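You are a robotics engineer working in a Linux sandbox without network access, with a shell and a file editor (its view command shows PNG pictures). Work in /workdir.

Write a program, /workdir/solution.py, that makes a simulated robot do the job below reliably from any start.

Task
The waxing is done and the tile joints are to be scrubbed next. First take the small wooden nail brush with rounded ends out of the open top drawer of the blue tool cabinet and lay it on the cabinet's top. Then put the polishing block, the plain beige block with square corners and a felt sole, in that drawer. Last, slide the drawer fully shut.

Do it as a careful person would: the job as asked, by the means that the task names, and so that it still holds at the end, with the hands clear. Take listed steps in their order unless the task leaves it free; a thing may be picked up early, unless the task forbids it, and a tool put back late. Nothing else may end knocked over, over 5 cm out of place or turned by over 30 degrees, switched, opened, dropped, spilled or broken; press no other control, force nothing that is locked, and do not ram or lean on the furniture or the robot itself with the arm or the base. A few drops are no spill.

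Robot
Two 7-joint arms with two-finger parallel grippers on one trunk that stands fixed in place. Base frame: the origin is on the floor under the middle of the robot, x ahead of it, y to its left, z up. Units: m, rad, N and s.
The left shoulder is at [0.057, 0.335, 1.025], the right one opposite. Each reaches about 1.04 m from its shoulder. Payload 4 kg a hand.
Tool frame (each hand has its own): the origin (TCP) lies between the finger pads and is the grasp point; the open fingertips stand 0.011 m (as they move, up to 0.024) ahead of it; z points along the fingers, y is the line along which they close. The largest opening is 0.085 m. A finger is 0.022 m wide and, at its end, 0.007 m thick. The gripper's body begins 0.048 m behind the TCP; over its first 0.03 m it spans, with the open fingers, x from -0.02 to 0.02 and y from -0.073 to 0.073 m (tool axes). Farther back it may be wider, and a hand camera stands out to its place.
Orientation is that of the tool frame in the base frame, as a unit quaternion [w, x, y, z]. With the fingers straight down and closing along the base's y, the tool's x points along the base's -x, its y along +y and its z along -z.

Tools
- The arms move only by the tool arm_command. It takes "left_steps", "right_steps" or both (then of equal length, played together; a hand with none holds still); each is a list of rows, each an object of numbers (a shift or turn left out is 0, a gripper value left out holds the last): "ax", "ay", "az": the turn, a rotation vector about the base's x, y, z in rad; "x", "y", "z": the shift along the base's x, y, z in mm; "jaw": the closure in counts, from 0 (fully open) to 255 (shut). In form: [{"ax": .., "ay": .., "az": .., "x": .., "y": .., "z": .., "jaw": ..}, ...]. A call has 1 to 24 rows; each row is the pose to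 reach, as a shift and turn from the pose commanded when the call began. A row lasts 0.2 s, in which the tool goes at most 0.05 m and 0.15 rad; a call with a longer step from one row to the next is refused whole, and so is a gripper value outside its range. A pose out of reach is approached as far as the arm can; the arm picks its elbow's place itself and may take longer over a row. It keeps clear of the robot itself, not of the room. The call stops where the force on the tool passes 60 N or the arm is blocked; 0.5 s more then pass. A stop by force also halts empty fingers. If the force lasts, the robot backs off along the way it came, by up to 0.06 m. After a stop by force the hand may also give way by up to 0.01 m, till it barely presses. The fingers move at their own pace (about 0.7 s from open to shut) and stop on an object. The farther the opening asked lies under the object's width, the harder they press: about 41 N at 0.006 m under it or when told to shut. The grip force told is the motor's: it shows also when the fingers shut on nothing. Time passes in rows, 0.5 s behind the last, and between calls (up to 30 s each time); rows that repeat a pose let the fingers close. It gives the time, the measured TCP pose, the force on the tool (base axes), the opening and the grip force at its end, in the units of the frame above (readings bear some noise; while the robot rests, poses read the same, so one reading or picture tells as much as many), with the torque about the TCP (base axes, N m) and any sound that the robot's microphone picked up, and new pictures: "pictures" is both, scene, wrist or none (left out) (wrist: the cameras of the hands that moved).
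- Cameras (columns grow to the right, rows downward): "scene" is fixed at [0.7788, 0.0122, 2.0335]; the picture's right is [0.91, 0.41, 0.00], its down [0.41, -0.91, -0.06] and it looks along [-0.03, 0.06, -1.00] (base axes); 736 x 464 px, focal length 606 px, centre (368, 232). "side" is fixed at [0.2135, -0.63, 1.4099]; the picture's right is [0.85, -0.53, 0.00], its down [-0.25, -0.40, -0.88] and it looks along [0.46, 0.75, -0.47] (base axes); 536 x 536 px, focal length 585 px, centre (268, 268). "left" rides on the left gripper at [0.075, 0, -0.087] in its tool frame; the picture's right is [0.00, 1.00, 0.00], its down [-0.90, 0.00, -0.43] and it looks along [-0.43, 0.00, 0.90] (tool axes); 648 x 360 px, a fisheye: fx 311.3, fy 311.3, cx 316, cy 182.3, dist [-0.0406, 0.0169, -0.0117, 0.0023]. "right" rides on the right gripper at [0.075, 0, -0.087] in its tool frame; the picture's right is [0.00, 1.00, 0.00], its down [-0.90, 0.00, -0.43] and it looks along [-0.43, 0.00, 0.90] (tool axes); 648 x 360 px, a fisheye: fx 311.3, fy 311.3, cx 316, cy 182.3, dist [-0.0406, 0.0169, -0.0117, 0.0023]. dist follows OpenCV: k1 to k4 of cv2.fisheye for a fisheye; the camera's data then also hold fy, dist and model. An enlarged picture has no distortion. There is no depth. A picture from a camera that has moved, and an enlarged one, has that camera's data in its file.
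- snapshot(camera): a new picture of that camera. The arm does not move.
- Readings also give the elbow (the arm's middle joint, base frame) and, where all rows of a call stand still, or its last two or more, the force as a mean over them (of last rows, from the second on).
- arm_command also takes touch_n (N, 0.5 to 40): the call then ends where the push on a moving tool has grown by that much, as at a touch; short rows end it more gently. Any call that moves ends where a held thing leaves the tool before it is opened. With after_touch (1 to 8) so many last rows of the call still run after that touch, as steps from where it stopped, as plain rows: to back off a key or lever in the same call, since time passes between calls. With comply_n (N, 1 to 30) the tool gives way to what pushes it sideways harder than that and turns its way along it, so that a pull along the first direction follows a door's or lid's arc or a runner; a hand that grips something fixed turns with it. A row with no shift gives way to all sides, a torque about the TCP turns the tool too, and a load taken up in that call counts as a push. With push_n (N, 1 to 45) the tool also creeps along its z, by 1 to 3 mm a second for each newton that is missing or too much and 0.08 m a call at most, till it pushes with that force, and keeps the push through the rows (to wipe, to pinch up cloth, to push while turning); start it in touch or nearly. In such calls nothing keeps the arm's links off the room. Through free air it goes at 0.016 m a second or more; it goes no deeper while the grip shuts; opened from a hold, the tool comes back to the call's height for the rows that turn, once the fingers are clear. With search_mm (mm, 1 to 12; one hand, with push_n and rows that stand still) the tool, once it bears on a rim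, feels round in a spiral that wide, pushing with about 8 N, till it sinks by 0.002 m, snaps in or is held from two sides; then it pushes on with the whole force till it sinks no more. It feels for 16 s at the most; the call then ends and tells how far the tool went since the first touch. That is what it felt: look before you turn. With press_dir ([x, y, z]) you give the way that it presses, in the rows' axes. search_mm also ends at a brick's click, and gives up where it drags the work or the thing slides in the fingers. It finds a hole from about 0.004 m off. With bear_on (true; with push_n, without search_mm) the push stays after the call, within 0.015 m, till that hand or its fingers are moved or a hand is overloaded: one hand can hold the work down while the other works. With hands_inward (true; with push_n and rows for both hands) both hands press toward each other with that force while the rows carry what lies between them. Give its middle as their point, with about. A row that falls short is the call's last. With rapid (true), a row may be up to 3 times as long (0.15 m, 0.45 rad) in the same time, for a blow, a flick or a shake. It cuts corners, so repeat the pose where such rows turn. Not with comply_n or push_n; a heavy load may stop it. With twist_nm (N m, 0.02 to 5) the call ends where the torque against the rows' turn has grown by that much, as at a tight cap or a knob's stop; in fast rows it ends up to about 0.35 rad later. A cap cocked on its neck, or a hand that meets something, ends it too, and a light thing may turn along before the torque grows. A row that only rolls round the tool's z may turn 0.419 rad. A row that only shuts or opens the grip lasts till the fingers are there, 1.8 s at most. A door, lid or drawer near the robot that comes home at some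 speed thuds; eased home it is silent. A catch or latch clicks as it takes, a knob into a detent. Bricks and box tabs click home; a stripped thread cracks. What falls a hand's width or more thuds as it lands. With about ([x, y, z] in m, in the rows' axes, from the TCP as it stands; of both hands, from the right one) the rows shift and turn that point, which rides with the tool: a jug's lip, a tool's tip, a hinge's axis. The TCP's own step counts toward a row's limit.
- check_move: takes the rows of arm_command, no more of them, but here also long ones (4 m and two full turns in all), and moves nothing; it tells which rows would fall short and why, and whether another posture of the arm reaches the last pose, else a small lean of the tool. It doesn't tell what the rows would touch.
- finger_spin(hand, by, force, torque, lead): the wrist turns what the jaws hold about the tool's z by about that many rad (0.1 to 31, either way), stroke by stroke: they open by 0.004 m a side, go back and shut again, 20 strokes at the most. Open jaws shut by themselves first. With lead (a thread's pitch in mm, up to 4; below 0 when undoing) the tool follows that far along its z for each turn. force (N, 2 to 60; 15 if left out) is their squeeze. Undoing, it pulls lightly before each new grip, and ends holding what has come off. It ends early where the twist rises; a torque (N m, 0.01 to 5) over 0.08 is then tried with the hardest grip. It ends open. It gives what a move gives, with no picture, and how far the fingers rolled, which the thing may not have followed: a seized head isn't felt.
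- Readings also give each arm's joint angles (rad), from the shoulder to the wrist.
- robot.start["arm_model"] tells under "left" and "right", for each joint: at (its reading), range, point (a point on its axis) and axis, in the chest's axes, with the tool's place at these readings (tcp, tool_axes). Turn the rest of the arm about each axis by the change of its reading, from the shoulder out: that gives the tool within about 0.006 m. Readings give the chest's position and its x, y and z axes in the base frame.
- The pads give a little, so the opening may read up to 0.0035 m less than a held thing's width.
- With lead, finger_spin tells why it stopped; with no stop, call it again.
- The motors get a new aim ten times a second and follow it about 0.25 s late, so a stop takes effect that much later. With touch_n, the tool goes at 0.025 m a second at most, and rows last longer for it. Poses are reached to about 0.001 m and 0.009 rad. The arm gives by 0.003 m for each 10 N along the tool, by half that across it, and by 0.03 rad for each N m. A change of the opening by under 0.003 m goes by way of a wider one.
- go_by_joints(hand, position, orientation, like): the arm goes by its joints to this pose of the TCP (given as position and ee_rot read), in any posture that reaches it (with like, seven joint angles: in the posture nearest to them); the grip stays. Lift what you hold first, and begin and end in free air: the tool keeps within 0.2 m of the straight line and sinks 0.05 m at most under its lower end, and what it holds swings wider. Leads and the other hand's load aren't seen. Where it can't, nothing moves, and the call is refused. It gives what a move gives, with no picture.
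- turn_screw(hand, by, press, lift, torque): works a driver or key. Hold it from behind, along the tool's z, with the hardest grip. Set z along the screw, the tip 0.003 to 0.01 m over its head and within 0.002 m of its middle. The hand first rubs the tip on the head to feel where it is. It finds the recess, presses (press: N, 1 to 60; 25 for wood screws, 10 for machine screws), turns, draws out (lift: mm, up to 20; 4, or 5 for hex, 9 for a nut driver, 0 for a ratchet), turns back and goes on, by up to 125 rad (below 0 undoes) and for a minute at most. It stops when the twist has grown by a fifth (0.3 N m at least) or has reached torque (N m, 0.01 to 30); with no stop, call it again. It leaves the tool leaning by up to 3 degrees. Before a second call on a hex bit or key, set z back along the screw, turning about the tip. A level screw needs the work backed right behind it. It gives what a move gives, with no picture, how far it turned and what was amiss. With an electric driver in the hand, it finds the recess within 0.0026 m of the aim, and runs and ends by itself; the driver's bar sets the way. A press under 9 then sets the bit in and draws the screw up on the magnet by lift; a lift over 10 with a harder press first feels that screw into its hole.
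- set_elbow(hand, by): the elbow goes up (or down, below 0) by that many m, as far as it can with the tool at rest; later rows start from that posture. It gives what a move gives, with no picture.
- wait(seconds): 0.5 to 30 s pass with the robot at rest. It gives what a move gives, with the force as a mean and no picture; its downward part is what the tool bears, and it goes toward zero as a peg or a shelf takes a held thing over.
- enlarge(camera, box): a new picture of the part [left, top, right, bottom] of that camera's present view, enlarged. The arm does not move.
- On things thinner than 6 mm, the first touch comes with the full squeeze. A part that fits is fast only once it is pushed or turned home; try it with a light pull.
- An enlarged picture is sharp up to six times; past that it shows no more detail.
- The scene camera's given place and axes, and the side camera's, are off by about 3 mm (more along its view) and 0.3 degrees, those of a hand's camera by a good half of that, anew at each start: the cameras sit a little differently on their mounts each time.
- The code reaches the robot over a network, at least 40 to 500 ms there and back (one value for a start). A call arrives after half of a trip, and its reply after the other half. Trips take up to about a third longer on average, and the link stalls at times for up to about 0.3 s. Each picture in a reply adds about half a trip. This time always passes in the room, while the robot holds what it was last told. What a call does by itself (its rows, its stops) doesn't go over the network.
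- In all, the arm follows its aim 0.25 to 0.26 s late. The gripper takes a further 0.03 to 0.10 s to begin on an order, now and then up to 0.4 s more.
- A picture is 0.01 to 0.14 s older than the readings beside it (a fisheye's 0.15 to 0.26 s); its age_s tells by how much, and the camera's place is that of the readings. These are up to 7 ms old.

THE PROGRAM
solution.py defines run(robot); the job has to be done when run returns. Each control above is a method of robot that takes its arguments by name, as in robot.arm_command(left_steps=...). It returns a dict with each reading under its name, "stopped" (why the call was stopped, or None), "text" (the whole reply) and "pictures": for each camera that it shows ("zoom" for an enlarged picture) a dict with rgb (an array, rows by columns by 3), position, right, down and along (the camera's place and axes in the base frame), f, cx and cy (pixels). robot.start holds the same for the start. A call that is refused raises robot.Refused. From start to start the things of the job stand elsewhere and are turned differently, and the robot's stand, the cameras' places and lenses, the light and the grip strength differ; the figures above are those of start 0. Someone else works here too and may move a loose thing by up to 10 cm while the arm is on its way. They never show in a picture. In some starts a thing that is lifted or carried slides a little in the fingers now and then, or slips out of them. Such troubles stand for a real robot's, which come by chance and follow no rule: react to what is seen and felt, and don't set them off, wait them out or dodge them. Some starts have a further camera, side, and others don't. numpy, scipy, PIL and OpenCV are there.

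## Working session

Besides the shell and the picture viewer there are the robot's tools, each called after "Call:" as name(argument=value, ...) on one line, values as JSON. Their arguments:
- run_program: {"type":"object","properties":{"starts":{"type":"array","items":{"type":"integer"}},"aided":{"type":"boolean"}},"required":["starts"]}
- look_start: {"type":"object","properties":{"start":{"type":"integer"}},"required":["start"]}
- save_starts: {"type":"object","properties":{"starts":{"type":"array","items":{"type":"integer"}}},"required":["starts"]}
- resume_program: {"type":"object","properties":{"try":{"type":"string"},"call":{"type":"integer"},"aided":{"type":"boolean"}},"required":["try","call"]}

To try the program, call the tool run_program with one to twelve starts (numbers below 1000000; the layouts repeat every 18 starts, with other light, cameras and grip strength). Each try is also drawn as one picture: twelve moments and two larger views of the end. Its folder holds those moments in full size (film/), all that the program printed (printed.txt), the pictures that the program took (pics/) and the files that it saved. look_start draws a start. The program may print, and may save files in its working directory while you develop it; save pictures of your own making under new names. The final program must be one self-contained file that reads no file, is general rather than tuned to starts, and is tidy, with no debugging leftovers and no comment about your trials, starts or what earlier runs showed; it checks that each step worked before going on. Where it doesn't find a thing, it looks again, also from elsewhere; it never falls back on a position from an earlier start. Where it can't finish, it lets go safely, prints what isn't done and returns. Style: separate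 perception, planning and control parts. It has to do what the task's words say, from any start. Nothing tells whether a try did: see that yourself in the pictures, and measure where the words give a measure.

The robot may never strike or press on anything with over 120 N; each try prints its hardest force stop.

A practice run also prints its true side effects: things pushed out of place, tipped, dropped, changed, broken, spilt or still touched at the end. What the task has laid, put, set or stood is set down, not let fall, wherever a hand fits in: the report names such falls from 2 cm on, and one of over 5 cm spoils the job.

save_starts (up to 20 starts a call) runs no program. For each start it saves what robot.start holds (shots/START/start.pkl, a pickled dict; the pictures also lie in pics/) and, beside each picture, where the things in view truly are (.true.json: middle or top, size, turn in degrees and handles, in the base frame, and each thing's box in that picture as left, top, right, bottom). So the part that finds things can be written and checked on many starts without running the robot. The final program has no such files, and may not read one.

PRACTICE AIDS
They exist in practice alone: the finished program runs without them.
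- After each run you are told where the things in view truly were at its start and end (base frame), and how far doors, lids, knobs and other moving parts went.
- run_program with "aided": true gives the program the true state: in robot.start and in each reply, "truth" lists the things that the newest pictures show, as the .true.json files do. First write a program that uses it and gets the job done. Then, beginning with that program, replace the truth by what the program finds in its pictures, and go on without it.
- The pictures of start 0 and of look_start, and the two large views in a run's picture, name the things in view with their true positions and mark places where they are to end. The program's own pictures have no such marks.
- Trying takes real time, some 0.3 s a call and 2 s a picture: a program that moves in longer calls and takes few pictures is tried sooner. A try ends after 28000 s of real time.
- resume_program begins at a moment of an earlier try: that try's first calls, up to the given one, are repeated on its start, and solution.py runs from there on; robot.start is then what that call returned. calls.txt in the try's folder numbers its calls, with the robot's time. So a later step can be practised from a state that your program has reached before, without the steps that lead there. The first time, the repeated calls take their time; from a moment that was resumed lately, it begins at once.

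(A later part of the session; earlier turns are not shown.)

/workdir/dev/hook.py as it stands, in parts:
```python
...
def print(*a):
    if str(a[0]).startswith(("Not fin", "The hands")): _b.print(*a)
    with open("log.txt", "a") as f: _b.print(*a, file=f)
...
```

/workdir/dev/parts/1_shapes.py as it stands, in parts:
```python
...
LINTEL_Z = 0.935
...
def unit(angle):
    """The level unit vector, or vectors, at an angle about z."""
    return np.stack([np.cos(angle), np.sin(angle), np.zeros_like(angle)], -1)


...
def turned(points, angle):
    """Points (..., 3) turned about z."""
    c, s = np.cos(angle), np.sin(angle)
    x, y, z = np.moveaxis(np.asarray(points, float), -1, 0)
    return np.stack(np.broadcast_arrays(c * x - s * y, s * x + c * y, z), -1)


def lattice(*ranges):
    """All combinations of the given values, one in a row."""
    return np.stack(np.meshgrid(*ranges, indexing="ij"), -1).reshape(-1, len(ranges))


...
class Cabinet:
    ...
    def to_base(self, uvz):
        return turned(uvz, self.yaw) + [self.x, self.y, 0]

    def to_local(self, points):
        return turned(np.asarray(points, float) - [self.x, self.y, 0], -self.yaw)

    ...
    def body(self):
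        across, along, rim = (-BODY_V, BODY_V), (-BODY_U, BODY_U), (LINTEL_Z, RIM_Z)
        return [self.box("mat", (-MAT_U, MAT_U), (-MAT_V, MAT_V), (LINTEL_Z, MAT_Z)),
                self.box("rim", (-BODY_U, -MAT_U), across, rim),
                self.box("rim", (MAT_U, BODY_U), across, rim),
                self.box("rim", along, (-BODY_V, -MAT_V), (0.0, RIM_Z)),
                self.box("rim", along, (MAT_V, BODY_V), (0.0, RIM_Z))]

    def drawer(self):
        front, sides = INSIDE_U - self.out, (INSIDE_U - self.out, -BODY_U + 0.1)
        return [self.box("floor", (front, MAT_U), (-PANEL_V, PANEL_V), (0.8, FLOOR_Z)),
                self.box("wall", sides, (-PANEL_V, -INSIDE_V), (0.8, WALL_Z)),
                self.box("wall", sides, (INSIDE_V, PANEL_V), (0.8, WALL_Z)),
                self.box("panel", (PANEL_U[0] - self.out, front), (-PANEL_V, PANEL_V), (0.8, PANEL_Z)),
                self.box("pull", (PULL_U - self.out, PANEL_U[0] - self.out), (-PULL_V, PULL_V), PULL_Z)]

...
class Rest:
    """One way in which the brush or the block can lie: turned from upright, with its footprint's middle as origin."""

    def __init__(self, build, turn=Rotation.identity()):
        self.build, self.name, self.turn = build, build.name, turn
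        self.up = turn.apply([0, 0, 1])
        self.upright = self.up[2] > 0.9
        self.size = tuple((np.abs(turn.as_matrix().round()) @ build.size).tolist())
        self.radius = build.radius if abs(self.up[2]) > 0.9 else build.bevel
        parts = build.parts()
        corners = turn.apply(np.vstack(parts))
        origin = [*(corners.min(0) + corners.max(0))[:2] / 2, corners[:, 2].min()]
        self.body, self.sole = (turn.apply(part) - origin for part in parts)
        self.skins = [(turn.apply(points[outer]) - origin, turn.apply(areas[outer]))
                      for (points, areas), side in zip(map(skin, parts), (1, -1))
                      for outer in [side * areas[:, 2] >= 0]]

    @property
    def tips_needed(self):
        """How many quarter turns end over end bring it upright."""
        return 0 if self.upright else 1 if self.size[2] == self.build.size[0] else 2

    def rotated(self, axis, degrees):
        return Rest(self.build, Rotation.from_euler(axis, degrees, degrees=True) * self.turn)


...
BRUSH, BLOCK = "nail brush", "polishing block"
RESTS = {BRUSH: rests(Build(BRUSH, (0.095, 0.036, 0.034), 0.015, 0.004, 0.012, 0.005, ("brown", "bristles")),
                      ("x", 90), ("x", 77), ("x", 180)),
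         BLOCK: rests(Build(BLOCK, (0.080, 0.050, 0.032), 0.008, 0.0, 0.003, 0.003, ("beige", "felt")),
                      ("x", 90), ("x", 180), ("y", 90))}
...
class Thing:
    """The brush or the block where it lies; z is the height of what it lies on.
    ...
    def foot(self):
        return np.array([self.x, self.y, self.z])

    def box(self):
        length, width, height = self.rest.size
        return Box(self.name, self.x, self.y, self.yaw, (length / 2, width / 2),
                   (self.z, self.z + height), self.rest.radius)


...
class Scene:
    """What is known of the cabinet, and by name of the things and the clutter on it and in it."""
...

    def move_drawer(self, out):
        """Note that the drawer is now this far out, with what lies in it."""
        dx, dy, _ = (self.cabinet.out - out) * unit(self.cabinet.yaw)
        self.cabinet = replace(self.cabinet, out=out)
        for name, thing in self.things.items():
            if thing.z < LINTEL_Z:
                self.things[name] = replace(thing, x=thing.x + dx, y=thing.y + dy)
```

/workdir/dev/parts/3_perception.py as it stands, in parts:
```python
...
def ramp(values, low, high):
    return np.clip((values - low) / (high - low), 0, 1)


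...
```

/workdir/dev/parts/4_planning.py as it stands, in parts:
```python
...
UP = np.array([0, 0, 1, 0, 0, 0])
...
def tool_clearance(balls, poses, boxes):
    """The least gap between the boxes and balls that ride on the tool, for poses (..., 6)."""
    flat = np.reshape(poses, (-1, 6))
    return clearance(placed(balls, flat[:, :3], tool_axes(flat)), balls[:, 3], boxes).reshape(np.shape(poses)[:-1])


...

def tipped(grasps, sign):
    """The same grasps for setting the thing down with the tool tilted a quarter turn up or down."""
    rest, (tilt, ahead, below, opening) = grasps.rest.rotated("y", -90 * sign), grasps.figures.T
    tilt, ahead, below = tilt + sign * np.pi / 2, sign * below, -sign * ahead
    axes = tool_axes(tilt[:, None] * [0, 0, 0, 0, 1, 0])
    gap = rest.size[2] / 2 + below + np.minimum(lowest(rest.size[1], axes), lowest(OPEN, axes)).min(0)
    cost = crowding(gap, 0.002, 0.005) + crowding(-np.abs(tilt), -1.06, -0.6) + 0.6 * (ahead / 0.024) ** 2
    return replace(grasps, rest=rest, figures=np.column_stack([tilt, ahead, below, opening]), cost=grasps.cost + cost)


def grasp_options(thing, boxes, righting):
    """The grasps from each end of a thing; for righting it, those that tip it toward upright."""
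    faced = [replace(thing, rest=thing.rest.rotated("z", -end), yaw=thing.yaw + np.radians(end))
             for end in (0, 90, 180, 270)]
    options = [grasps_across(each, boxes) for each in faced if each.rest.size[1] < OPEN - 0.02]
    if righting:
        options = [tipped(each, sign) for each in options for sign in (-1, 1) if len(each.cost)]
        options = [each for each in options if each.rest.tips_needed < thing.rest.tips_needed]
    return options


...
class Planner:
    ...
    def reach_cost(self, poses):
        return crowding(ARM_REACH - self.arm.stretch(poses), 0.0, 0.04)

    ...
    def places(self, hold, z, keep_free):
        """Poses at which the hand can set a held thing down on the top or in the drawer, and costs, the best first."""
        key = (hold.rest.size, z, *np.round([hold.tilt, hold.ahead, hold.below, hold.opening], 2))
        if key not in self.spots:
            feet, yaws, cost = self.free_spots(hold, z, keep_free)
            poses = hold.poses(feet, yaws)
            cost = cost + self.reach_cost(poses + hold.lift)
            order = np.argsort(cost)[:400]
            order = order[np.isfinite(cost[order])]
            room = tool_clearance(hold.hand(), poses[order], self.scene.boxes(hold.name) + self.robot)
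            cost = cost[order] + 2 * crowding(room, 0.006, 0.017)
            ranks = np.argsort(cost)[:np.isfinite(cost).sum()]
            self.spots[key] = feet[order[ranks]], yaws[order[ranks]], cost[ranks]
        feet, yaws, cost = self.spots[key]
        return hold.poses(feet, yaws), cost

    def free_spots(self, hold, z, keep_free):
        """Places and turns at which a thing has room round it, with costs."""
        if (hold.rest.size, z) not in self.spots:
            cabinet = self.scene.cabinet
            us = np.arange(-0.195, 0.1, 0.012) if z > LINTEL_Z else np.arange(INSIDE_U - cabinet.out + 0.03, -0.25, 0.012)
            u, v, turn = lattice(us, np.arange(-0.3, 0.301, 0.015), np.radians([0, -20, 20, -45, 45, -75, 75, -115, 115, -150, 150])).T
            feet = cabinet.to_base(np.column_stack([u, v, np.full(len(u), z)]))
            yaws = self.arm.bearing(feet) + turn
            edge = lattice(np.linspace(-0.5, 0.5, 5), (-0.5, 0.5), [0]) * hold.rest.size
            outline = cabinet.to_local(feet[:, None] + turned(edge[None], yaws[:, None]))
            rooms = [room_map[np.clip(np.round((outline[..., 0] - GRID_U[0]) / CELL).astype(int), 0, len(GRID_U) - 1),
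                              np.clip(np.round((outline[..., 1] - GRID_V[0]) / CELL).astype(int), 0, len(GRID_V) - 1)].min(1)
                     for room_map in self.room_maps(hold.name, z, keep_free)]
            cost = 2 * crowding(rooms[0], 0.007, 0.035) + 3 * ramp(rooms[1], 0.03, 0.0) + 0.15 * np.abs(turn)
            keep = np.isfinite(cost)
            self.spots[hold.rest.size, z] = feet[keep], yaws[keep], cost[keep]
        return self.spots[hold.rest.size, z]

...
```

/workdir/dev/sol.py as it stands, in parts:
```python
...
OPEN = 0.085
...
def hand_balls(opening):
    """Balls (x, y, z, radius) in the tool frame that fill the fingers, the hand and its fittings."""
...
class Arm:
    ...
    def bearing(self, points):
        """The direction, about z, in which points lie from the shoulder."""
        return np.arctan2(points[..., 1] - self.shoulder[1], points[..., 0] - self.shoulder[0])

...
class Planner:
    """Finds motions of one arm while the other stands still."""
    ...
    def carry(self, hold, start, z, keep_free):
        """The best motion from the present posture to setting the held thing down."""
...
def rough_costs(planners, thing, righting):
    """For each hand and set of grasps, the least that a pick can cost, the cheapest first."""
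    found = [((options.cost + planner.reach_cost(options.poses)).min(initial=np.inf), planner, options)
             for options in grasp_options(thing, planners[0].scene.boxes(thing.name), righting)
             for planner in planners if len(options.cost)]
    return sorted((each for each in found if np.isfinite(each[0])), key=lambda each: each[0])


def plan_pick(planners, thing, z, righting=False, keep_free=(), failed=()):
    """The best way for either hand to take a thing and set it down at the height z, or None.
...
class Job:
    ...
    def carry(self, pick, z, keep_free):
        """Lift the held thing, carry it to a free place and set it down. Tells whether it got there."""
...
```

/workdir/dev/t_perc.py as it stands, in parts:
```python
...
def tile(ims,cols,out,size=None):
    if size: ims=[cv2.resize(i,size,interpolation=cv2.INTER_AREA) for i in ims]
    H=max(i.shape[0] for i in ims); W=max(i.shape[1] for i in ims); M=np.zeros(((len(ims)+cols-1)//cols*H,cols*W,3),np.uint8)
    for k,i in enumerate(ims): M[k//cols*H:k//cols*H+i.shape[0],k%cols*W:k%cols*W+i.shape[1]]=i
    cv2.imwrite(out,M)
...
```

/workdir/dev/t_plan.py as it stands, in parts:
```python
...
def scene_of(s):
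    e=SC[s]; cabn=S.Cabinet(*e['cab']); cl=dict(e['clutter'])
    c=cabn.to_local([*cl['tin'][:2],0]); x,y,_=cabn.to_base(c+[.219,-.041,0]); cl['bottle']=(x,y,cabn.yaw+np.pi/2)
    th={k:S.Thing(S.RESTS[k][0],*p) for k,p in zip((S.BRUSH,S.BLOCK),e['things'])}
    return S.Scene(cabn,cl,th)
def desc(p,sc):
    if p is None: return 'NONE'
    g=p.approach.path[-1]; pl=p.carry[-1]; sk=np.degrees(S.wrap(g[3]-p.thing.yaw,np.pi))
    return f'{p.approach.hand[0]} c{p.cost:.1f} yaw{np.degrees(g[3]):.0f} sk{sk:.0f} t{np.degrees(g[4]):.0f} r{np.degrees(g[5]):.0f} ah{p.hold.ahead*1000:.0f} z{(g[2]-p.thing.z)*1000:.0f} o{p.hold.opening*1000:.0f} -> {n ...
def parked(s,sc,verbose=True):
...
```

```bash
cd /workdir; cat dev/parts/3_perception.py
```

```text
# ======================================================================================
# Perception
# ======================================================================================

SURE = 0.55
CELL = 0.003
GRID_U, GRID_V = np.arange(-0.60, 0.24, CELL), np.arange(-0.345, 0.347, CELL)


def ramp(values, low, high):
    return np.clip((values - low) / (high - low), 0, 1)


class View:
    """A picture with its camera, the pixels that the robot covers, and colour cues from 0 to 1."""

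    def __init__(self, picture, robot_balls=()):
        self.eye = np.array(picture["position"], float)
        self.axes = np.array([picture["right"], picture["down"], picture["along"]], float)
        self.focal = np.array([picture["f"], picture.get("fy", picture["f"])], float)
        self.centre = np.array([picture["cx"], picture["cy"]], float) - 0.5
        self.fisheye = picture.get("model") == "fisheye"
        self.dist = np.array(picture.get("dist", ()), float).ravel()
        self.rgb = cv2.GaussianBlur(np.asarray(picture["rgb"], np.float32), (0, 0), 0.7)
        self.clear = self._uncovered(np.reshape(robot_balls, (-1, 4)))
        self.cues = {}
        self.balance()

    def project(self, points):
        """Pixels of points; what lies behind the camera lands far outside the picture."""
        local = (points - self.eye) @ self.axes.T
        depth = np.maximum(local[..., 2:], 1e-4)
        flat = local[..., :2] / depth
        if self.fisheye:
            radius = np.linalg.norm(flat, axis=-1, keepdims=True) + 1e-12
            angle = np.arctan(radius)
            flat = flat / radius * angle * np.polyval([*self.dist[::-1], 1], angle ** 2)
        elif self.dist.any():
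            k1, k2, _, _, k3 = np.pad(self.dist, (0, 5))[:5]
            flat = flat * np.polyval([k3, k2, k1, 1], np.minimum((flat ** 2).sum(-1, keepdims=True), 1.5))
        return np.where(local[..., 2:] > 1e-4, np.clip(flat * self.focal + self.centre, -1e4, 1e4), -1e4)

    def _uncovered(self, balls):
        clear = np.ones(self.rgb.shape[:2], np.uint8)
        if self.fisheye:
            rows, columns = np.indices(clear.shape)
            clear[np.hypot(columns - self.centre[0], rows - self.centre[1]) > 0.99 * self.focal[0]] = 0
        ring = unit(np.linspace(0, 2 * np.pi, 16, endpoint=False))[:, :2]
        for *middle, radius in balls:
            sight = middle - self.eye
            distance = np.linalg.norm(sight)
            if distance < 1.5 * radius or sight @ self.axes[2] < max(radius, 0.35 * distance):
                continue
            across = np.linalg.svd(sight[None])[2][1:]
            outline = self.project(middle + (1.15 * radius + 0.002 + 0.012 * distance) * ring @ across)
            cv2.fillConvexPoly(clear, cv2.convexHull(outline.astype(np.int32)), 0)
        return clear.astype(np.float32)

    @staticmethod
    def sample(image, pixels):
        pixels = pixels.astype(np.float32)
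        return cv2.remap(image, pixels[..., 0], pixels[..., 1], cv2.INTER_LINEAR)

    def sees(self, points, blinds=()):
        """Which of the points (n, m, 3) are in view, past the robot and the given boxes."""
        seen = self.sample(self.clear, self.project(points)) > 0.99
        for box in blinds:
            seen &= ~box.hides(points, self.eye)
        return seen

    def balance(self, cabinet=None):
        """Work out the cues, measured against the dark mats if the cabinet is known."""
        grey = np.full(3, 0.5 * np.median(self.rgb))
        if cabinet is not None:
            across = np.linspace(-0.28, 0.28, 40)
            spots = np.vstack([lattice(np.linspace(-0.2, 0.2, 30), across, [MAT_Z]),
                               lattice(np.linspace(INSIDE_U - cabinet.out + 0.03, -0.2, 10), across, [FLOOR_Z])])
            spots = cabinet.to_base(spots)[None]
            colours = self.sample(self.rgb, self.project(spots))[self.sees(spots)]
            if len(colours) > 20:
                ranked = colours[np.argsort(colours.sum(1))]
                grey = ranked[len(ranked) // 5:3 * len(ranked) // 5].mean(0)
        red, green, blue = np.moveaxis((self.rgb / np.maximum(grey, 5) + 0.2).astype(np.float32), -1, 0)
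        light, reddish, yellowish = np.log(green / 1.2), np.log(red / green), np.log(green / blue)
        warm = reddish + yellowish
        lit = ramp(light, 0.25, 0.6)
        orange = ramp(reddish, 0.3, 0.45) * ramp(yellowish, 0.3, 0.5)
        tinted = ramp(warm, 0.11, 0.21) * ramp(light, -0.3, 0.15)
        brown = tinted * ramp(warm, 0.18, 0.33)
        rough = cv2.GaussianBlur(np.abs(light - cv2.GaussianBlur(light, (0, 0), 2)), (0, 0), 1.5)
        self.cues = {
            "brown": brown,
            "beige": tinted * ramp(-warm, -0.6, -0.45),
            "felt": ramp(light, 0.3, 0.7) * ramp(-np.abs(warm), -0.21, -0.11),
            "bristles": np.maximum(ramp(rough, 0.02, 0.07), 0.8 * brown),
            "pale edge": np.clip(0.8 * light + np.clip(warm, 0, 0.3), -0.1, 1.2),
            "blue": ramp(-warm, 0.15, 0.45),
            "blue edge": np.clip((blue - red) / 1.2, -0.2, 1),
            "dark": ramp(-light, -0.75, -0.45) * ramp(-np.abs(warm), -0.35, -0.2),
            "wood": lit * ramp(warm, 0.12, 0.24) * ramp(-reddish, -0.5, -0.38),
            "wood edge": np.clip((red - blue) / 1.2 + 0.25 * (green - 1.2), -0.2, 1.6) / 1.2,
            "yellow": ramp(light, 0.6, 0.9) * ramp(yellowish - reddish, 0.18, 0.3),
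            "red": ramp(reddish - yellowish, 0.3, 0.5) * ramp(reddish, 0.3, 0.5),
            "white": ramp(light, 0.7, 1.0) * ramp(-np.abs(warm), -0.25, -0.15),
            "bottle": np.maximum(ramp(light, 0.5, 0.8) * ramp(-np.abs(warm), -0.3, -0.2), orange),
            "bright": np.clip(0.25 * (red - 1.2), 0, 1.2),
            "light": light}

    def shift(self, believed, height, actual):
        """Move the camera so that a cabinet that it sees at one place, too high by height, lies at the other."""
        self.eye = actual.to_base(believed.to_local(self.eye)) - [0, 0, height]
        self.axes = turned(self.axes, actual.yaw - believed.yaw)


# ---- fitting outlines to edges ---------------------------------------------------------

def find_edges(view, cue, pixels, normals, reach):
    """For each pixel, how far along its normal the cue falls off, and by how much."""
    steps = np.arange(-np.ceil(reach.max()) - 3, np.ceil(reach.max()) + 3.1, 0.5)
    line = pixels[:, None] + steps[:, None] * normals[:, None]
    profile, clear = view.sample(view.cues[cue], line), view.sample(view.clear, line) > 0.99
    drop = (profile[:, :-6] - profile[:, 6:]) * (clear[:, :-6] & clear[:, 6:])
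    steps = steps[3:-3]
    nearness = np.exp(-0.7 * (steps / reach[:, None]) ** 2) * (np.abs(steps) <= reach[:, None])
    best = np.argmax(drop * nearness, 1)
    strength = drop[np.arange(len(best)), best]
    peak = np.maximum(drop - 0.5 * strength[:, None], 0) * (np.abs(steps - steps[best, None]) <= 2.5)
    return (peak * steps).sum(1) / (peak.sum(1) + 1e-9), strength


def fit_outline(outline, values, spread, views, cue, reaches, blinds=()):
    """Adjust a model's values till its outline lies on the cue's edges in all views.

    outline(values, view) gives points (n, 2, 3) in the model's frame, each on an edge and
    a little farther along it with the cue on the right, and a function that places them
    for any values. spread is how far each value is trusted. Gives the values, the share of
    the visible outline that lies on an edge, and the share of the outline that is visible.
    """
    first, values, spread = np.array(values, float), np.array(values, float), np.array(spread, float)
    matched = visible = 0.0
    for reach in reaches:
        rows, misses, weights, hits, shares = [], [], [], [], [0.0]
        for view in views:
            pairs, place = outline(values, view)
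            seen = view.sees(place(values, pairs), blinds).all(1)
            shares.append(seen.mean())
            if seen.sum() < 4:
                continue
            pairs = pairs[seen]
            points = place(values, pairs)
            pixels = view.project(points)
            along = pixels[:, 1] - pixels[:, 0]
            normals = along[:, ::-1] * [1, -1] / (np.linalg.norm(along, axis=1, keepdims=True) + 1e-9)
            grain = np.linalg.norm(points[:, 0] - view.eye, axis=1) / view.focal[0]
            offsets, strength = find_edges(view, cue, pixels[:, 0], normals, np.maximum(reach / grain, 1.5))
            moved = [view.project(place(values + step, pairs[:, 0])) - pixels[:, 0] for step in np.diag(0.01 * spread)]
            rows.append(100 * np.einsum("kni,ni->nk", moved, normals) * grain[:, None])
            misses.append(offsets * grain)
            weights.append(ramp(strength, 0.08, 0.35))
            hits.append((strength > 0.12) & (np.abs(offsets * grain) < 0.0015 + 0.7 * grain))
        if not rows:
            return values, 0.0, 0.0
        rows, misses, weights = np.vstack(rows), np.concatenate(misses), np.concatenate(weights)
        matched, visible, step = np.concatenate(hits).mean(), max(shares), np.zeros(len(values))
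        for _ in range(4):
            trust = weights / (1 + ((misses - rows @ step) / (0.35 * reach)) ** 2) / 0.004 ** 2
            step = np.linalg.solve((rows.T * trust) @ rows + np.eye(len(values)),
                                   (rows.T * trust) @ misses + (first - values) / spread)
        values = values + step * spread
    return values, matched, visible


def edge_pairs(start, end, spacing):
    """Points along a straight edge, each with a second one a little farther along it."""
    start, end = np.array(start, float), np.array(end, float)
    count = max(1, round(np.linalg.norm(end - start) / spacing))
    shares = (np.arange(count)[:, None] + [0.5, 0.6]) / count
    return start + shares[..., None] * (end - start)


def by_place(values, points):
    return turned(points, values[2]) + [values[0], values[1], values[3]]


# ---- the cabinet -----------------------------------------------------------------------

def guess_cabinets(view):
    """The rough place of a dark rectangle of the cabinet's size with a blue rim, facing either way."""
    cell = 0.008
    xs, ys = np.arange(-0.6, 1.7, cell), np.arange(-1.5, 1.5, cell)
    ground = lattice(xs, ys, [MAT_Z + 0.006]).reshape(len(xs), len(ys), 3)
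    u, v = np.meshgrid(*[np.arange(-54, 55) * cell] * 2, indexing="ij")
    view.balance()
    pixels, seen = view.project(ground), view.sees(ground)
    blue = cv2.dilate(view.sample(view.cues["blue"], pixels) * seen, np.ones((2, 2)))
    dark = (2 * view.sample(view.cues["dark"], pixels) - 1) * seen
    found = []
    for yaw in np.radians(np.arange(0, 180, 2.5)):
        gap = outline_distance(u * np.cos(yaw) + v * np.sin(yaw), v * np.cos(yaw) - u * np.sin(yaw),
                               (BODY_U - 0.005, BODY_V - 0.005), 0.0)
        rim, band, inside = (mask.astype(np.float32) / mask.sum() for mask in (
            np.abs(gap) < 0.007, np.abs(gap + 0.03) < 0.012, gap < -0.02))
        score = cv2.filter2D(blue, -1, rim - band) + 0.4 * cv2.filter2D(dark, -1, inside)
        i, j = np.unravel_index(score.argmax(), score.shape)
        found.append((score[i, j], xs[i], ys[j], yaw))
    _, x, y, yaw = max(found)
    return [Cabinet(x, y, wrap(yaw + flip), 0.0) for flip in (0, np.pi)]


def fit_cabinet(cabinet, views, height_spread=0.005):
    """The cabinet set on the edge between its rim and its mat.

    Also gives how much too high it seems, how well it fits and how much of the edge is seen.
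    """
    def outline(values, view):
        eye = Cabinet(*values[:3], 0.0).to_local(view.eye)
        corners = np.array([(-MAT_U, -MAT_V), (MAT_U, -MAT_V), (MAT_U, MAT_V), (-MAT_U, MAT_V)])
        pairs = []
        for start, end in zip(corners, np.roll(corners, -1, 0)):
            middle = (start + end) / 2
            z = MAT_Z if eye[:2] @ middle < middle @ middle else RIM_Z
            pairs.append(edge_pairs([*start, z], [*end, z], 0.008)[2:-2])
        return np.vstack(pairs), by_place

    values, matched, visible = fit_outline(outline, [cabinet.x, cabinet.y, cabinet.yaw, 0.0],
                                           [0.02, 0.02, 0.05, height_spread], views, "blue edge",
                                           (0.02, 0.012, 0.006, 0.004, 0.003))
    return Cabinet(*values[:3], cabinet.out), values[3], matched, visible


def measure_drawer(cabinet, views, least=0.0):
    """How far the drawer is out, by its bright pull beside its blue panel, and how plain that is."""
    outs = np.arange(least - 0.01, FULLY_OUT + 0.01, 0.001)
    scores, counts = np.zeros(len(outs)), np.zeros(len(outs))

    def strip(view, u):
        points = lattice(u - outs, np.linspace(-0.27, 0.27, 40), [PULL_Z[1]]).reshape(len(outs), -1, 3)
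        points = cabinet.to_base(points)
        pixels = view.project(points)
        return (view.sample(view.cues["blue"], pixels), view.sample(view.cues["bright"], pixels),
                view.sees(points, cabinet.body()))

    for view, depth in itertools.product(views, (0.002, 0.005, 0.008)):
        blue, panel, seen = strip(view, PANEL_U[0] + depth)
        _, pull, also = strip(view, PANEL_U[0] - 2 * depth)
        scores += ((0.3 + 0.7 * blue) * ramp(pull - panel, 0.05, 0.4) * (seen & also)).sum(1)
        counts += (seen & also).sum(1)
    scores /= np.maximum(counts, 40)
    edge = edge_pairs([PANEL_U[0], 0.27, PULL_Z[1]], [PANEL_U[0], -0.27, PULL_Z[1]], 0.01)

    def outline(_, __):
        return edge, lambda values, points: cabinet.to_base(points - [values[0], 0, 0])

    values, _, _ = fit_outline(outline, [outs[scores.argmax()]], [0.01], views, "bright", (0.008, 0.004),
                               cabinet.body())
    return max(0.0, values[0]), scores.max()


def drawer_darkness(cabinet, views):
    """The share of the open drawer's floor that looks dark."""
    plan = plan_view(cabinet, views, "dark", FLOOR_Z, cabinet.body() + cabinet.drawer()[1:])
    floor = plan[region(cabinet, FLOOR_Z, 0.01) & (plan != 0)]
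    return (floor > 0).mean() if len(floor) > 100 else 0.0


def locate_cabinet(views, others=()):
    """The cabinet with its open drawer, or None. Other views only help with the drawer."""
    best, best_score = None, 0.2
    for view in views:
        for guess in guess_cabinets(view):
            for each in (*views, *others):
                each.balance(guess)
            cabinet, _, matched, visible = fit_cabinet(guess, [view])
            out, plain = measure_drawer(cabinet, [*views, *others], least=0.1)
            cabinet = replace(cabinet, out=out)
            score = matched * min(1, visible / 0.4) * min(1, plain / 0.3) * drawer_darkness(cabinet, [*views, *others])
            if score > best_score:
                best, best_score = cabinet, score
    return best


# ---- things on the top and in the drawer -----------------------------------------------

def plan_view(cabinet, views, cue, z, blinds=()):
    """A cue on the cabinet's grid at one height: 1 where it shows, -1 where not, 0 where unseen."""
    points = cabinet.to_base(lattice(GRID_U, GRID_V, [z]).reshape(len(GRID_U), -1, 3))
    total, count = np.zeros(points.shape[:2], np.float32), np.zeros(points.shape[:2], np.float32)
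    for view in views:
        seen = view.sees(points, blinds)
        total += (2 * view.sample(view.cues[cue], view.project(points)) - 1) * seen
        count += seen
    return total / np.maximum(count, 1)


def region(cabinet, z, inset):
    """The grid cells over the mat, or over the drawer's floor, according to the height."""
    u, v = GRID_U[:, None], GRID_V[None]
    if z > LINTEL_Z:
        return (np.abs(u) < MAT_U - inset) & (np.abs(v) < MAT_V - inset)
    return (u > INSIDE_U - cabinet.out + inset) & (u < -0.1) & (np.abs(v) < INSIDE_V - inset)


def match_footprint(cabinet, plan, allowed, half, radius, count=1, fringe=0.5):
    """The best places (score, x, y, yaw) for a footprint that is filled by a cue and has none round it."""
    cells = int((np.hypot(*half) + 0.012) / CELL) + 1
    u, v = np.meshgrid(*[np.arange(-cells, cells + 1) * CELL] * 2, indexing="ij")
    yaws = np.arange(0, np.pi, 0.004 / max(half)) if radius < max(half) else np.zeros(1)
    best, best_yaw = np.full(plan.shape, -9.0, np.float32), np.zeros(plan.shape)
    for yaw in yaws:
        gap = outline_distance(u * np.cos(yaw) + v * np.sin(yaw), v * np.cos(yaw) - u * np.sin(yaw), half, radius)
        inside, ring = gap < 0, (gap > 0.001) & (gap < 0.011)
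        kernel = (inside / inside.sum() - fringe * ring / ring.sum()) / (1 + fringe)
        score = cv2.filter2D(plan, -1, kernel.astype(np.float32), borderType=cv2.BORDER_CONSTANT)
        best_yaw[score > best] = yaw
        best = np.maximum(best, score)
    best[~allowed] = -9
    found = []
    for _ in range(count):
        i, j = np.unravel_index(best.argmax(), best.shape)
        x, y, _ = cabinet.to_base([GRID_U[i], GRID_V[j], 0])
        found.append((best[i, j], x, y, cabinet.yaw + best_yaw[i, j]))
        best[np.hypot(GRID_U[:, None] - GRID_U[i], GRID_V[None] - GRID_V[j]) < 0.03] = -9
    return found


def silhouette(corners, place):
    """The outline function, for fit_outline, of the hull of some corners."""
    def outline(values, view):
        pixels = view.project(place(values, corners)).astype(np.float32)
        hull = corners[cv2.convexHull(pixels, returnPoints=False).ravel()]
        hull = np.vstack([hull, hull[:1]])
        run = np.concatenate([[0], np.cumsum(np.linalg.norm(np.diff(hull, axis=0), axis=1))])
        at = (np.arange(90)[:, None] + [0.3, 0.6]) / 90 * run[-1]
        return np.stack([np.interp(at, run, hull[:, k]) for k in range(3)], -1), place
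    return outline


def colour_match(thing, view, blinds):
    """The area of the thing that a view sees, and how much of that has the colour that it should have."""
    area = agreeing = 0.0
    sight = (view.eye - thing.foot) / np.linalg.norm(view.eye - thing.foot)
    for (points, normals), cue in zip(thing.rest.skins, thing.rest.build.cues):
        points = (thing.foot + turned(points, thing.yaw))[None]
        weights = np.maximum(turned(normals, thing.yaw) @ sight, 0) * view.sees(points, blinds)[0]
        weights *= np.where(normals[:, 2] > 0.5 * np.linalg.norm(normals, axis=1), 1.0, 0.4)
        area += weights.sum()
        agreeing += weights @ view.sample(view.cues[cue], view.project(points))[0]
    return area, agreeing


def fit_in_view(thing, view, blinds, reaches):
    """The thing set on its outline in one view, or on that of its top face, as its sides may be in shade.

    Also gives the share of the outline that is visible, which the quality doesn't allow for yet.
    """
    rest, fits = thing.rest, []
    pale = rest.name == BLOCK and not rest.upright
    corners = np.vstack([rest.body, rest.sole]) if pale else rest.body
    for hull in (corners, corners[corners[:, 2] > corners[:, 2].max() - 0.007]):
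        values, matched, visible = fit_outline(silhouette(hull, by_place), [thing.x, thing.y, thing.yaw, thing.z],
                                               [0.02, 0.02, 0.4, 0.0003], [view],
                                               "pale edge" if pale else "wood edge", reaches, blinds)
        fit = replace(thing, x=values[0], y=values[1], yaw=values[2])
        area, agreeing = colour_match(fit, view, blinds)
        share = agreeing / (area + 1e-12)
        fits.append((matched * (0.5 + share), replace(fit, quality=matched * ramp(share, 0.3, 0.85),
                                                      extent=max(0.0, 2 * agreeing - area)), visible))
        if matched * share > 0.88 or visible == 0:
            break
    return max(fits, key=lambda each: each[0])[1:]


def fit_thing(thing, views, blinds, reaches=(0.012, 0.009, 0.006, 0.004, 0.003, 0.002)):
    """The thing fitted in each view by itself, as cameras disagree a little, and then the mean of those fits."""
    corners = (thing.foot + turned(thing.rest.body, thing.yaw))[None]
    worths = []
    for view in views:
        sight = view.eye - thing.foot
        blur = 0.002 + 0.012 * (sight @ sight) / max(sight[2], 0.01) * (1 if view.fisheye else 0.15)
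        worths.append((view.sees(corners, blinds).mean() ** 2 + 1e-6) / blur ** 2)
    fits, shares = [], []
    for k in np.argsort(worths)[::-1]:
        fit, visible = fit_in_view(fits[0] if fits else thing, views[k], blinds, reaches[1:] if fits else reaches)
        if fits and (np.linalg.norm(fit.foot - fits[0].foot) > 0.016 or abs(fit.yaw - fits[0].yaw) > 0.2):
            fit = replace(fits[0], quality=0.0, extent=0.0)
        fits.append(fit)
        shares.append((visible ** 2 + 1e-6, worths[k] * (fit.quality ** 2 + 1e-6), visible))
    trust, weights, visible = np.transpose(shares)
    x, y, yaw = np.average([(fit.x, fit.y, fit.yaw) for fit in fits], 0, weights)
    quality = np.average([fit.quality for fit in fits], 0, trust) * min(1, visible.sum() / 0.55)
    return replace(thing, x=x, y=y, yaw=yaw, quality=quality, extent=sum(fit.extent for fit in fits))


def search_thing(rest, scene, views):
    """Fits of a thing that lies in the given way, anywhere in the drawer or on the top."""
    cabinet = scene.cabinet
    part, cue = (rest.sole, "felt") if rest.name == BLOCK and rest.up[2] < -0.9 else (rest.body, "wood")
    low, high = part.min(0), part.max(0)
    for z in (FLOOR_Z, MAT_Z):
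        blinds = scene.blinds(Thing(rest, 0, 0, z, 0))
        plan = plan_view(cabinet, views, cue, z + high[2], blinds if z < LINTEL_Z else ())
        allowed = region(cabinet, z, 0.006) & ~covered(scene, z, 0.0 if cue == "felt" else 0.02)
        for score, x, y, yaw in match_footprint(cabinet, plan, allowed, (high - low)[:2] / 2, rest.radius, 3):
            for side in (yaw, yaw + np.pi)[:(score > 0.2) * (1 if abs(rest.up[2]) > 0.9 else 2)]:
                foot = [x, y, z] - turned((low + high) / 2 * [1, 1, 0], side)
                yield fit_thing(Thing(rest, *foot, side), views, blinds)


def covered(scene, z, height):
    """The grid cells at the level z on which clutter of more than that height stands."""
    cells = scene.cabinet.to_base(lattice(GRID_U, GRID_V, [z]).reshape(len(GRID_U), -1, 3))
    boxes = [box for box in replace(scene, things={}).loose() if box.z[0] == z and box.z[1] > z + height]
    return np.any([box.level_distance(cells) < 0.004 for box in boxes] + [np.zeros(cells.shape[:2], bool)], 0)


def find_things(names, scene, views):
    """The best fits, by name, of those of the named things that are in view. No two claim the same place.

    A thing is looked for where it was, then upright anywhere, then lying in any other way.
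    """
    found = {}
    fits = [(1.15, fit_thing(thing, views, scene.blinds(thing))) for thing in scene.things.values()
            if thing.name in names]
    for upright, enough in ((None, 0.8), (True, 0.85), (False, SURE)):
        fits += [(1.1 if upright else 1.0, fit) for name in names if name not in found
                 for rest in RESTS[name] if rest.upright == upright for fit in search_thing(rest, scene, views)]
        for _, fit in sorted(fits, key=lambda each: -each[0] * each[1].quality * each[1].extent):
            if (fit.quality > enough and fit.name not in found
                    and all(other.box().distance(fit.foot + [0, 0, 0.01]) > 0.006 for other in found.values())):
                found[fit.name] = fit
    return found


def rough_place(item, cabinet, plan, allowed):
    """The score and the place (x, y, yaw) where the item's cue is best matched."""
    (score, *place), = match_footprint(cabinet, plan, allowed, item.seen_half, item.seen_radius)
    return score, place


def fit_clutter(item, place, views):
    """The item set on its outline, from several rough places and turns. Gives the fit and the place."""
    outlines = [silhouette(corners, by_place) for corners in item.hulls]

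    def outline(values, view):
        return np.vstack([each(values, view)[0] for each in outlines]), by_place

    fits, count = [], item.tries
    for turn, (dx, dy, _) in zip(np.arange(count) * 2 * np.pi / count, item.blur / 2 * unit(np.arange(count) * 2.4)):
        values, matched, _ = fit_outline(outline, [place[0] + dx, place[1] + dy, place[2] + turn, MAT_Z],
                                         [item.blur, item.blur, 15 * item.blur, 0.0003], views, item.edge_cue,
                                         np.geomspace(item.blur, 0.003, 6))
        fits.append((matched, tuple(values[:3])))
    return max(fits)


def find_clutter(cabinet, views, known, things):
    """The places (x, y, yaw) of the other things on the top, by name. What is hidden stays where it was seen."""
    found, taken = {}, [thing.box() for thing in things if thing.z > LINTEL_Z]
    cells = cabinet.to_base(lattice(GRID_U, GRID_V, [MAT_Z]).reshape(len(GRID_U), -1, 3))
    for item in CLUTTER.values():
        plan = np.mean([plan_view(cabinet, views, item.cue, MAT_Z + level) for level in item.levels], 0)
        allowed = region(cabinet, MAT_Z, 0.8 * item.seen_half[1])
        for box in taken:
            allowed &= box.level_distance(cells) > 0.01
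        score, place = rough_place(item, cabinet, plan, allowed)
        before = known.get(item.name)
        if before is not None:
            there = plan[Box("", *before, item.seen_half, (0, 0), item.seen_radius).level_distance(cells) < 0]
            stays = np.hypot(place[0] - before[0], place[1] - before[1]) < max(0.012, item.blur)
            if stays or score < 0.45 or there.mean() > (-0.15 if (there == 0).mean() > 0.15 else 0.55):
                score, found[item.name] = 0.0, before
        if score > 0.25:
            place = fit_clutter(item, place, views)[1] if item.hulls else tuple(place)
            if (np.abs(cabinet.to_local([*place[:2], 0])[:2]) < [MAT_U - 0.01, MAT_V - 0.01]).all():
                found[item.name] = place
        if item.name in found and item.name != "ink pad":
            taken += item.boxes(found[item.name])
    return found
```

```bash
cd /workdir; cat dev/t_mc.py dev/t_plan.py dev/probe_drop.py; ls runs | tail -30
```

```text
from t_plan import *
import multiprocessing as mp
def case(k):
    rng=np.random.default_rng(k); s=k%18; sc=scene_of(s); name=(S.BLOCK,S.BRUSH)[(k//18)%2]; th=sc.things[name]
    for _ in range(200):
        d=rng.uniform(.05,.1)*S.unit(rng.uniform(0,7)); t=replace(th,x=th.x+d[0],y=th.y+d[1])
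        pts=t.foot+S.turned(S.lattice(np.linspace(-.5,.5,9),np.linspace(-.5,.5,5),[.5])*t.rest.size,t.yaw); l=sc.cabinet.to_local(pts)
        if t.z>.9: ok=(abs(l[:,0])<.218).all() and (abs(l[:,1])<.328).all()
        else: ok=(l[:,0]>-.458).all() and (l[:,0]<-.23).all() and (abs(l[:,1])<.297).all()
        if ok and all(b.level_distance(pts).min()>.003 for b in sc.loose(name) if (b.z[0]>.9)==(t.z>.9) and b.name not in('ink pad',)) : break
    sc.things[name]=t
    return s,sc,t
def one(k):
    s,sc,t=case(k); A,J=parked(s,sc,False); t0=time.time()
    p=S.plan_pick([S.Planner(h,A,J,sc) for h in S.HANDS],t,S.FLOOR_Z if t.name==S.BLOCK else S.MAT_Z)
    return k,s,t.name[:4],np.round(sc.cabinet.to_local(t.foot)[:2],3).tolist(),round(np.degrees(S.wrap(t.yaw-sc.cabinet.yaw,np.pi))),p.cost if p else np.inf,time.time()-t0
if __name__=='__main__':
    R=mp.Pool(2).map(one,range(int(sys.argv[1])))
    for r in R:
        if r[5]>6: print(r)
    for n in('poli','nail'):
        c=np.array([r[5] for r in R if r[2]==n]); print(n,len(c),'none',np.isinf(c).sum(),'>5',(c>5).sum(),'>3',(c>3).sum())
    print(np.mean([r[6] for r in R]),max(r[6] for r in R))
from t_perc import *
from dataclasses import replace
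np.set_printoptions(precision=2)
SC=pickle.load(open('/workdir/dev/scenes.pkl','rb'))
def scene_of(s):
    e=SC[s]; cabn=S.Cabinet(*e['cab']); cl=dict(e['clutter'])
    c=cabn.to_local([*cl['tin'][:2],0]); x,y,_=cabn.to_base(c+[.219,-.041,0]); cl['bottle']=(x,y,cabn.yaw+np.pi/2)
    th={k:S.Thing(S.RESTS[k][0],*p) for k,p in zip((S.BRUSH,S.BLOCK),e['things'])}
    return S.Scene(cabn,cl,th)
def desc(p,sc):
    if p is None: return 'NONE'
    g=p.approach.path[-1]; pl=p.carry[-1]; sk=np.degrees(S.wrap(g[3]-p.thing.yaw,np.pi))
    return f'{p.approach.hand[0]} c{p.cost:.1f} yaw{np.degrees(g[3]):.0f} sk{sk:.0f} t{np.degrees(g[4]):.0f} r{np.degrees(g[5]):.0f} ah{p.hold.ahead*1000:.0f} z{(g[2]-p.thing.z)*1000:.0f} o{p.hold.opening*1000:.0f} -> {np.round(sc.cabinet.to_local(pl[:3])[:2]*1000)} yaw{np.degrees(pl[3]):.0f} h{p.carry[1][2]:.3f} mc{p.approach.cost:.1f}'
def parked(s,sc,verbose=True):
    d,T=load(s); A=arms(d); J={h:np.array(d[h+'_joint angles']) for h in S.HANDS}; cam=np.array(d['pictures']['scene']['position'])
    for h in S.HANDS:
        P=S.Planner(h,A,J,sc); ok=False
        for q in P.parking(cam):
            w=P.transit(q)
            if w is not None: J[h]=q; ok=True; break
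        if verbose: print('   park',h,ok and len(w),J[h],A[h].forward(J[h][None])[0][0])
    return A,J
if __name__=='__main__':
  for s in [int(a) for a in sys.argv[1:]] or range(18):
    sc=scene_of(s); t=time.time(); print(s); A,J=parked(s,sc)
    PL=lambda: [S.Planner(h,A,J,sc) for h in S.HANDS]
    t1=time.time(); b=S.plan_pick(PL(),sc.things[S.BLOCK],S.FLOOR_Z); t2=time.time()
    print('   block',desc(b,sc),f'{t2-t1:.1f}s', b and S.Planner(b.approach.hand,A,J,sc).transit(b.approach.posture) is not None)
    r=S.plan_pick(PL(),sc.things[S.BRUSH],S.MAT_Z,False,S.swept_low(b) if b else ()); t3=time.time()
    print('   brush',desc(r,sc),f'{t3-t2:.1f}s', r and S.Planner(r.approach.hand,A,J,sc).transit(r.approach.posture) is not None)
    for name,f in (('look',lambda P:P.lookout(-.36,0,1.22,1.0)),('push',lambda P:P.push()),('pull',lambda P:P.pull(.32))):
        ms=[f(P) for P in PL()]; print('  ',name,[(m.hand,round(m.cost,2),None if m.path is None else np.round(sc.cabinet.to_local(m.path[0,:3]),2).tolist()) for m in ms],end='')
    print(f' {time.time()-t3:.1f}s')


# ---- dev probe: drop things on purpose to collect odd rests ----
def _true_thing(job, name):
    g = _S["truth"]["nail brush" if name == BRUSH else "felt polishing block"]
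    t = g["tilt"]; z = FLOOR_Z if g["centre"][2] < 0.93 else MAT_Z; h = 2 * (g["centre"][2] - z)
    k = 0 if t < 30 else (3 if name == BRUSH else 2) if t > 150 else 3 if (name == BLOCK and h > 0.07) else 1
    return Thing(RESTS[name][k], *g["centre"][:2], z, np.radians(g["yaw"]))
_upd2 = Job.update
def _update2(self, views):
    seen = _upd2(self, views)
    for name in RESTS:
        if any(h.name == name for h in self.holding.values()): continue
        t = _true_thing(self, name)
        if name not in seen or np.linalg.norm(seen[name].foot - t.foot) > 0.006 or seen[name].rest.size != t.rest.size:
            print("   TRUTH USED", _loc(self, t)); seen[name] = self.scene.things[name] = t
    return seen
Job.update = _update2
def run(robot):
    job = Job(robot); rng = np.random.default_rng(int(1000 * robot.start["left_position"][0]) + SEED); d = job.driver
    job.find_cabinet(); job.park_all(); job.survey()
    for name in ORDER:
        try:
            thing = job.find(name)
            pick, _ = job.plan(job.scene, thing, FLOOR_Z)
            if pick is None: continue
            pick = job.approach(pick)
            if not (pick and job.grasp(pick)): continue
            hand = pick.approach.hand
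            d.move(hand, pick.carry[:2], 0.02)
            if not job.keeps_hold(hand): continue
            p = d.pose(hand); p[2] = max(p[2], 1.03); d.move(hand, [p])
            cab = job.scene.cabinet
            p[:2] = cab.to_base([-0.36, 0.11 if hand == "left" else -0.13, 0])[:2]; p[3] = d.arms[hand].bearing(p); d.move(hand, [p])
            p[4] = -0.9 if pick.hold.tilt > 0.3 else 1.1; p[5] = rng.choice([0, 0.6, -0.6]); p[2] = 1.0; d.move(hand, [p])
            d.jaws(hand, OPEN); del job.holding[hand]
            p[2] += 0.06; p[4:] = 0.3, 0; d.move(hand, [p]); job.way_back.pop(hand, None)
            job.look(["scene", hand])
        except Trouble as e:
            print("Not fin", e)
    job.park_all(); job.look(job.corrections)
SEED = 0
ORDER = [BRUSH] * 5 + [BLOCK] * 6
003_start25
004_start16
005_start16
006_start4
008_start0
008_start4
009_start1
009_start2
009_start3
009_start5
009_start6
009_start7
009_start8
009_start9
010_start4
010_start6
011_start1
012_start1
```

```bash
cd /workdir; cp -r dev/parts dev/parts_v2; python - <<'EOF'
import re
p='dev/parts/1_shapes.py'; s=open(p).read()
old=s[s.index('    def move_drawer(self, out):'):]
new='''    def with_drawer(self, out):
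        """The scene after the drawer has been slid to be this far out, with what lies in it."""
        dx, dy, _ = (self.cabinet.out - out) * unit(self.cabinet.yaw)
        things = {name: replace(thing, x=thing.x + dx, y=thing.y + dy) if thing.z < LINTEL_Z else thing
                  for name, thing in self.things.items()}
        return Scene(replace(self.cabinet, out=out), dict(self.clutter), things)


'''
s=s.replace(old,new)
s=s.replace('''    def box(self):
        length, width, height = self.rest.size
''','''    @property
    def tipped(self):
        """Whether it has to be righted: the brush may lie any way, but the block belongs on its sole."""
        return self.name == BLOCK and not self.rest.upright

    def box(self):
        length, width, height = self.rest.size
''')
open(p,'w').write(s)

p='dev/parts/3_perception.py'; s=open(p).read()
s=s.replace('''    rest, fits = thing.rest, []
    pale = rest.name == BLOCK and not rest.upright
    corners = np.vstack([rest.body, rest.sole]) if pale else rest.body
''','''    rest, fits, cue = thing.rest, [], "pale edge" if thing.tipped else "wood edge"
    corners = np.vstack([rest.body, rest.sole]) if thing.tipped else rest.body
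''').replace('''                                               [0.02, 0.02, 0.4, 0.0003], [view],
                                               "pale edge" if pale else "wood edge", reaches, blinds)''','''                                               [0.02, 0.02, 0.4, 0.0003], [view], cue, reaches, blinds)''')
open(p,'w').write(s)

p='dev/parts/4_planning.py'; s=open(p).read()
s=s.replace('def tipped(grasps, sign):','def tipping(grasps, sign):').replace('[tipped(each, sign)','[tipping(each, sign)')
old=s[s.index('        key = (hold.rest.size, z, *np.round('):s.index('            order = np.argsort(cost)[:400]')]
new='''        rest = hold.rest
        key = (rest.size, z, *np.round([*rest.up, hold.tilt, hold.ahead, hold.below, hold.opening], 2))
        if key not in self.spots:
            feet, yaws, cost = self.free_spots(hold, z, keep_free)
            poses = hold.poses(feet, yaws)
            cost = cost + self.reach_cost(poses + hold.lift)
            if rest.tips_needed == 1:
                cost += self.righting_cost(feet, turned(rest.up, yaws))
'''
s=s.replace(old,new)
s=s.replace('''    def free_spots(self, hold, z, keep_free):''','''    def righting_cost(self, feet, backs):
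        """For a block that is stood on end, how awkward the next grasp is, which comes from over its wooden back."""
        slant = np.column_stack([feet + 0.05 * UP[:3], np.arctan2(-backs[:, 1], -backs[:, 0]),
                                 np.tile([0.8, 0.0], (len(feet), 1))])
        room = tool_clearance(hand_balls(OPEN)[::3], slant, self.scene.cabinet.body() + self.scene.cabinet.drawer())
        return 3 * ramp((backs * unit(self.arm.bearing(feet))).sum(1), -0.2, 0.6) + 2 * ramp(room, 0.02, 0.0)

    def free_spots(self, hold, z, keep_free):''')
open(p,'w').write(s)
EOF
sh dev/build.sh dev; export OMP_NUM_THREADS=1; cd dev; time python t_right.py 0 24
```

```text
0 r3 uv[-0.43 -0.24  0.85] -34: plain r2.3 t7 tip r1.3 t45 OK 10s
1 r2 uv[-0.02 -0.11  0.96] 58: tip r2.9 t53 tip r1.1 t45 OK 6s
2 r3 uv[-0.28 -0.21  0.85] -119: tip r1.9 t45 OK 2s
3 r3 uv[-0.28  0.01  0.85] 38: plain l0.7 t30 tip l1.0 t-53 OK 8s
4 r2 uv[-0.24 -0.21  0.85] -116: NONE 1s
5 r2 uv[ 0.01 -0.11  0.96] -153: tip r2.3 t53 tip r1.4 t45 OK 6s
6 r2 uv[-0.37 -0.08  0.85] 36: tip l1.6 t38 tip l0.7 t53 OK 4s
7 r3 uv[-0.14 -0.17  0.96] -49: plain r1.6 t38 tip r1.0 t45 OK 15s
8 r2 uv[-0.11 -0.14  0.96] 128: tip l1.1 t53 tip l1.0 t-53 OK 5s
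9 r2 uv[-0.32  0.1   0.85] -73: tip l0.7 t45 tip l0.9 t45 OK 5s
10 r3 uv[-0.27 -0.18  0.85] -109: tip l2.4 t45 OK 2s
11 r1 uv[-0.32 -0.24  0.85] 59: tip l2.2 t-45 tip r1.0 t45 OK 5s
12 r2 uv[-0.08 -0.17  0.96] 76: NONE 2s
13 r3 uv[-0.19 -0.06  0.96] -35: plain r0.5 t38 tip r1.3 t45 OK 8s
14 r1 uv[-0.3   0.14  0.85] -103: tip l0.9 t53 tip l1.3 t45 OK 6s
15 r3 uv[-0.04 -0.16  0.96] 93: tip l2.4 t60 OK 9s
16 r2 uv[-0.42 -0.09  0.85] -111: tip l5.2 t-53 tip l0.9 t-53 OK 4s
17 r2 uv[-0.33 -0.08  0.85] 176: tip r2.0 t38 plain r0.0 t0 plain r0.0 t0 plain r0.0 t0 plain r0.0 t0 23s
18 r3 uv[-0.07 -0.13  0.96] 113: tip l1.7 t53 OK 3s
19 r2 uv[-0.02 -0.11  0.96] 110: tip l2.2 t53 tip l1.0 t-53 OK 4s
20 r3 uv[-0.42 -0.01  0.85] 164: plain l0.3 t7 tip l1.3 t45 OK 6s
21 r2 uv[-0.3  -0.21  0.85] -107: tip l4.2 t-53 tip l0.8 t45 OK 7s
22 r3 uv[-0.42  0.04  0.85] -176: plain r0.3 t0 tip l1.4 t45 OK 7s
23 r1 uv[-0.41 -0.2   0.85] -98: tip l3.3 t-53 tip l1.1 t45 OK 4s
real	1m18.390s
user	2m24.126s
sys	0m6.288s
```

```bash
cd /workdir/dev; export OMP_NUM_THREADS=1; cat > t_r17.py <<'EOF'
from t_mc import *
k=17
rng=np.random.default_rng(k); s=k%18; sc=scene_of(s); A,J=parked(s,sc,False)
rest=S.RESTS[S.BLOCK][rng.choice([1,2,2,3])]; b=sc.things.pop(S.BRUSH)
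if rng.random()<.7:
    for _ in range(99):
        t=S.Thing(rest,*sc.cabinet.to_base([rng.uniform(-.44,-.24),rng.uniform(-.25,.2),.852]),rng.uniform(0,7))
        pts=t.foot+S.turned(S.lattice((-.5,.5),(-.5,.5),[.5])*rest.size,t.yaw)
        if sc.cabinet.to_local(pts)[:,0].min()>-.46: break
print(sc.cabinet)
for step in range(3):
    sc.things[S.BLOCK]=t; PL=[S.Planner(h,A,J,sc) for h in S.HANDS]
    up=S.turned(t.rest.up,t.yaw)
    print('thing',t.foot,sc.cabinet.to_local(t.foot),'up',up,[up@S.unit(A[h].bearing(t.foot)) for h in S.HANDS], [np.linalg.norm(t.foot[:2]-A[h].shoulder[:2]) for h in S.HANDS])
    for c,pl,o in S.rough_costs(PL,t,True): print('   ',pl.hand,round(c,2),np.unique(np.degrees(o.poses[np.isfinite(o.cost),4]).round()))
    p=S.plan_pick(PL,t,S.FLOOR_Z,True) or S.plan_pick(PL,t,S.FLOOR_Z)
    print(desc(p,sc))
    t=p.hold.thing(p.carry[-1],S.FLOOR_Z)
EOF
python t_r17.py
```

```text
Cabinet(x=np.float64(0.5), y=np.float64(-0.718), yaw=np.float64(4.71238898038469), out=0.25)
thing [ 0.42 -0.39  0.85] [-0.33 -0.08  0.85] up [ 0. -0. -1.] [np.float64(6.074082278183342e-17), np.float64(1.2179199043154913e-16)] [np.float64(0.804734161692552), np.float64(0.3656732704316503)]
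    right 0.92 [30. 38. 45. 53.]
    left 0.99 [30. 38. 45. 53.]
    right 2.78 [-38. -30.]
    left 4.19 [-38. -30.]
r c2.0 yaw-74 sk20 t38 r0 ah-11 z27 o85 -> [-333. -154.] yaw-11 h0.979 mc0.5
thing [ 0.34 -0.38  0.85] [-0.33 -0.16  0.85] up [-0.98  0.2  -0.  ] [np.float64(-0.5298118703900881), np.float64(-1.0)] [np.float64(0.7667400928606775), np.float64(0.28519218081847914)]
    left 0.51 [45. 53. 60.]
    right 0.51 [45. 53. 60.]
    left 1.54 [-45. -38. -30.]
    right 1.54 [-45. -38. -30.]
r c0.0 yaw-11 sk0 t0 r0 ah0 z53 o85 -> [-335. -165.] yaw-11 h0.979 mc0.0
thing [ 0.34 -0.38  0.85] [-0.33 -0.16  0.85] up [-0.98  0.2  -0.  ] [np.float64(-0.5298118703900881), np.float64(-1.0)] [np.float64(0.7667400928606775), np.float64(0.28519218081847914)]
    left 0.51 [45. 53. 60.]
    right 0.51 [45. 53. 60.]
    left 1.54 [-45. -38. -30.]
    right 1.54 [-45. -38. -30.]
r c0.0 yaw-11 sk0 t0 r0 ah0 z53 o85 -> [-335. -165.] yaw-11 h0.979 mc0.0
```

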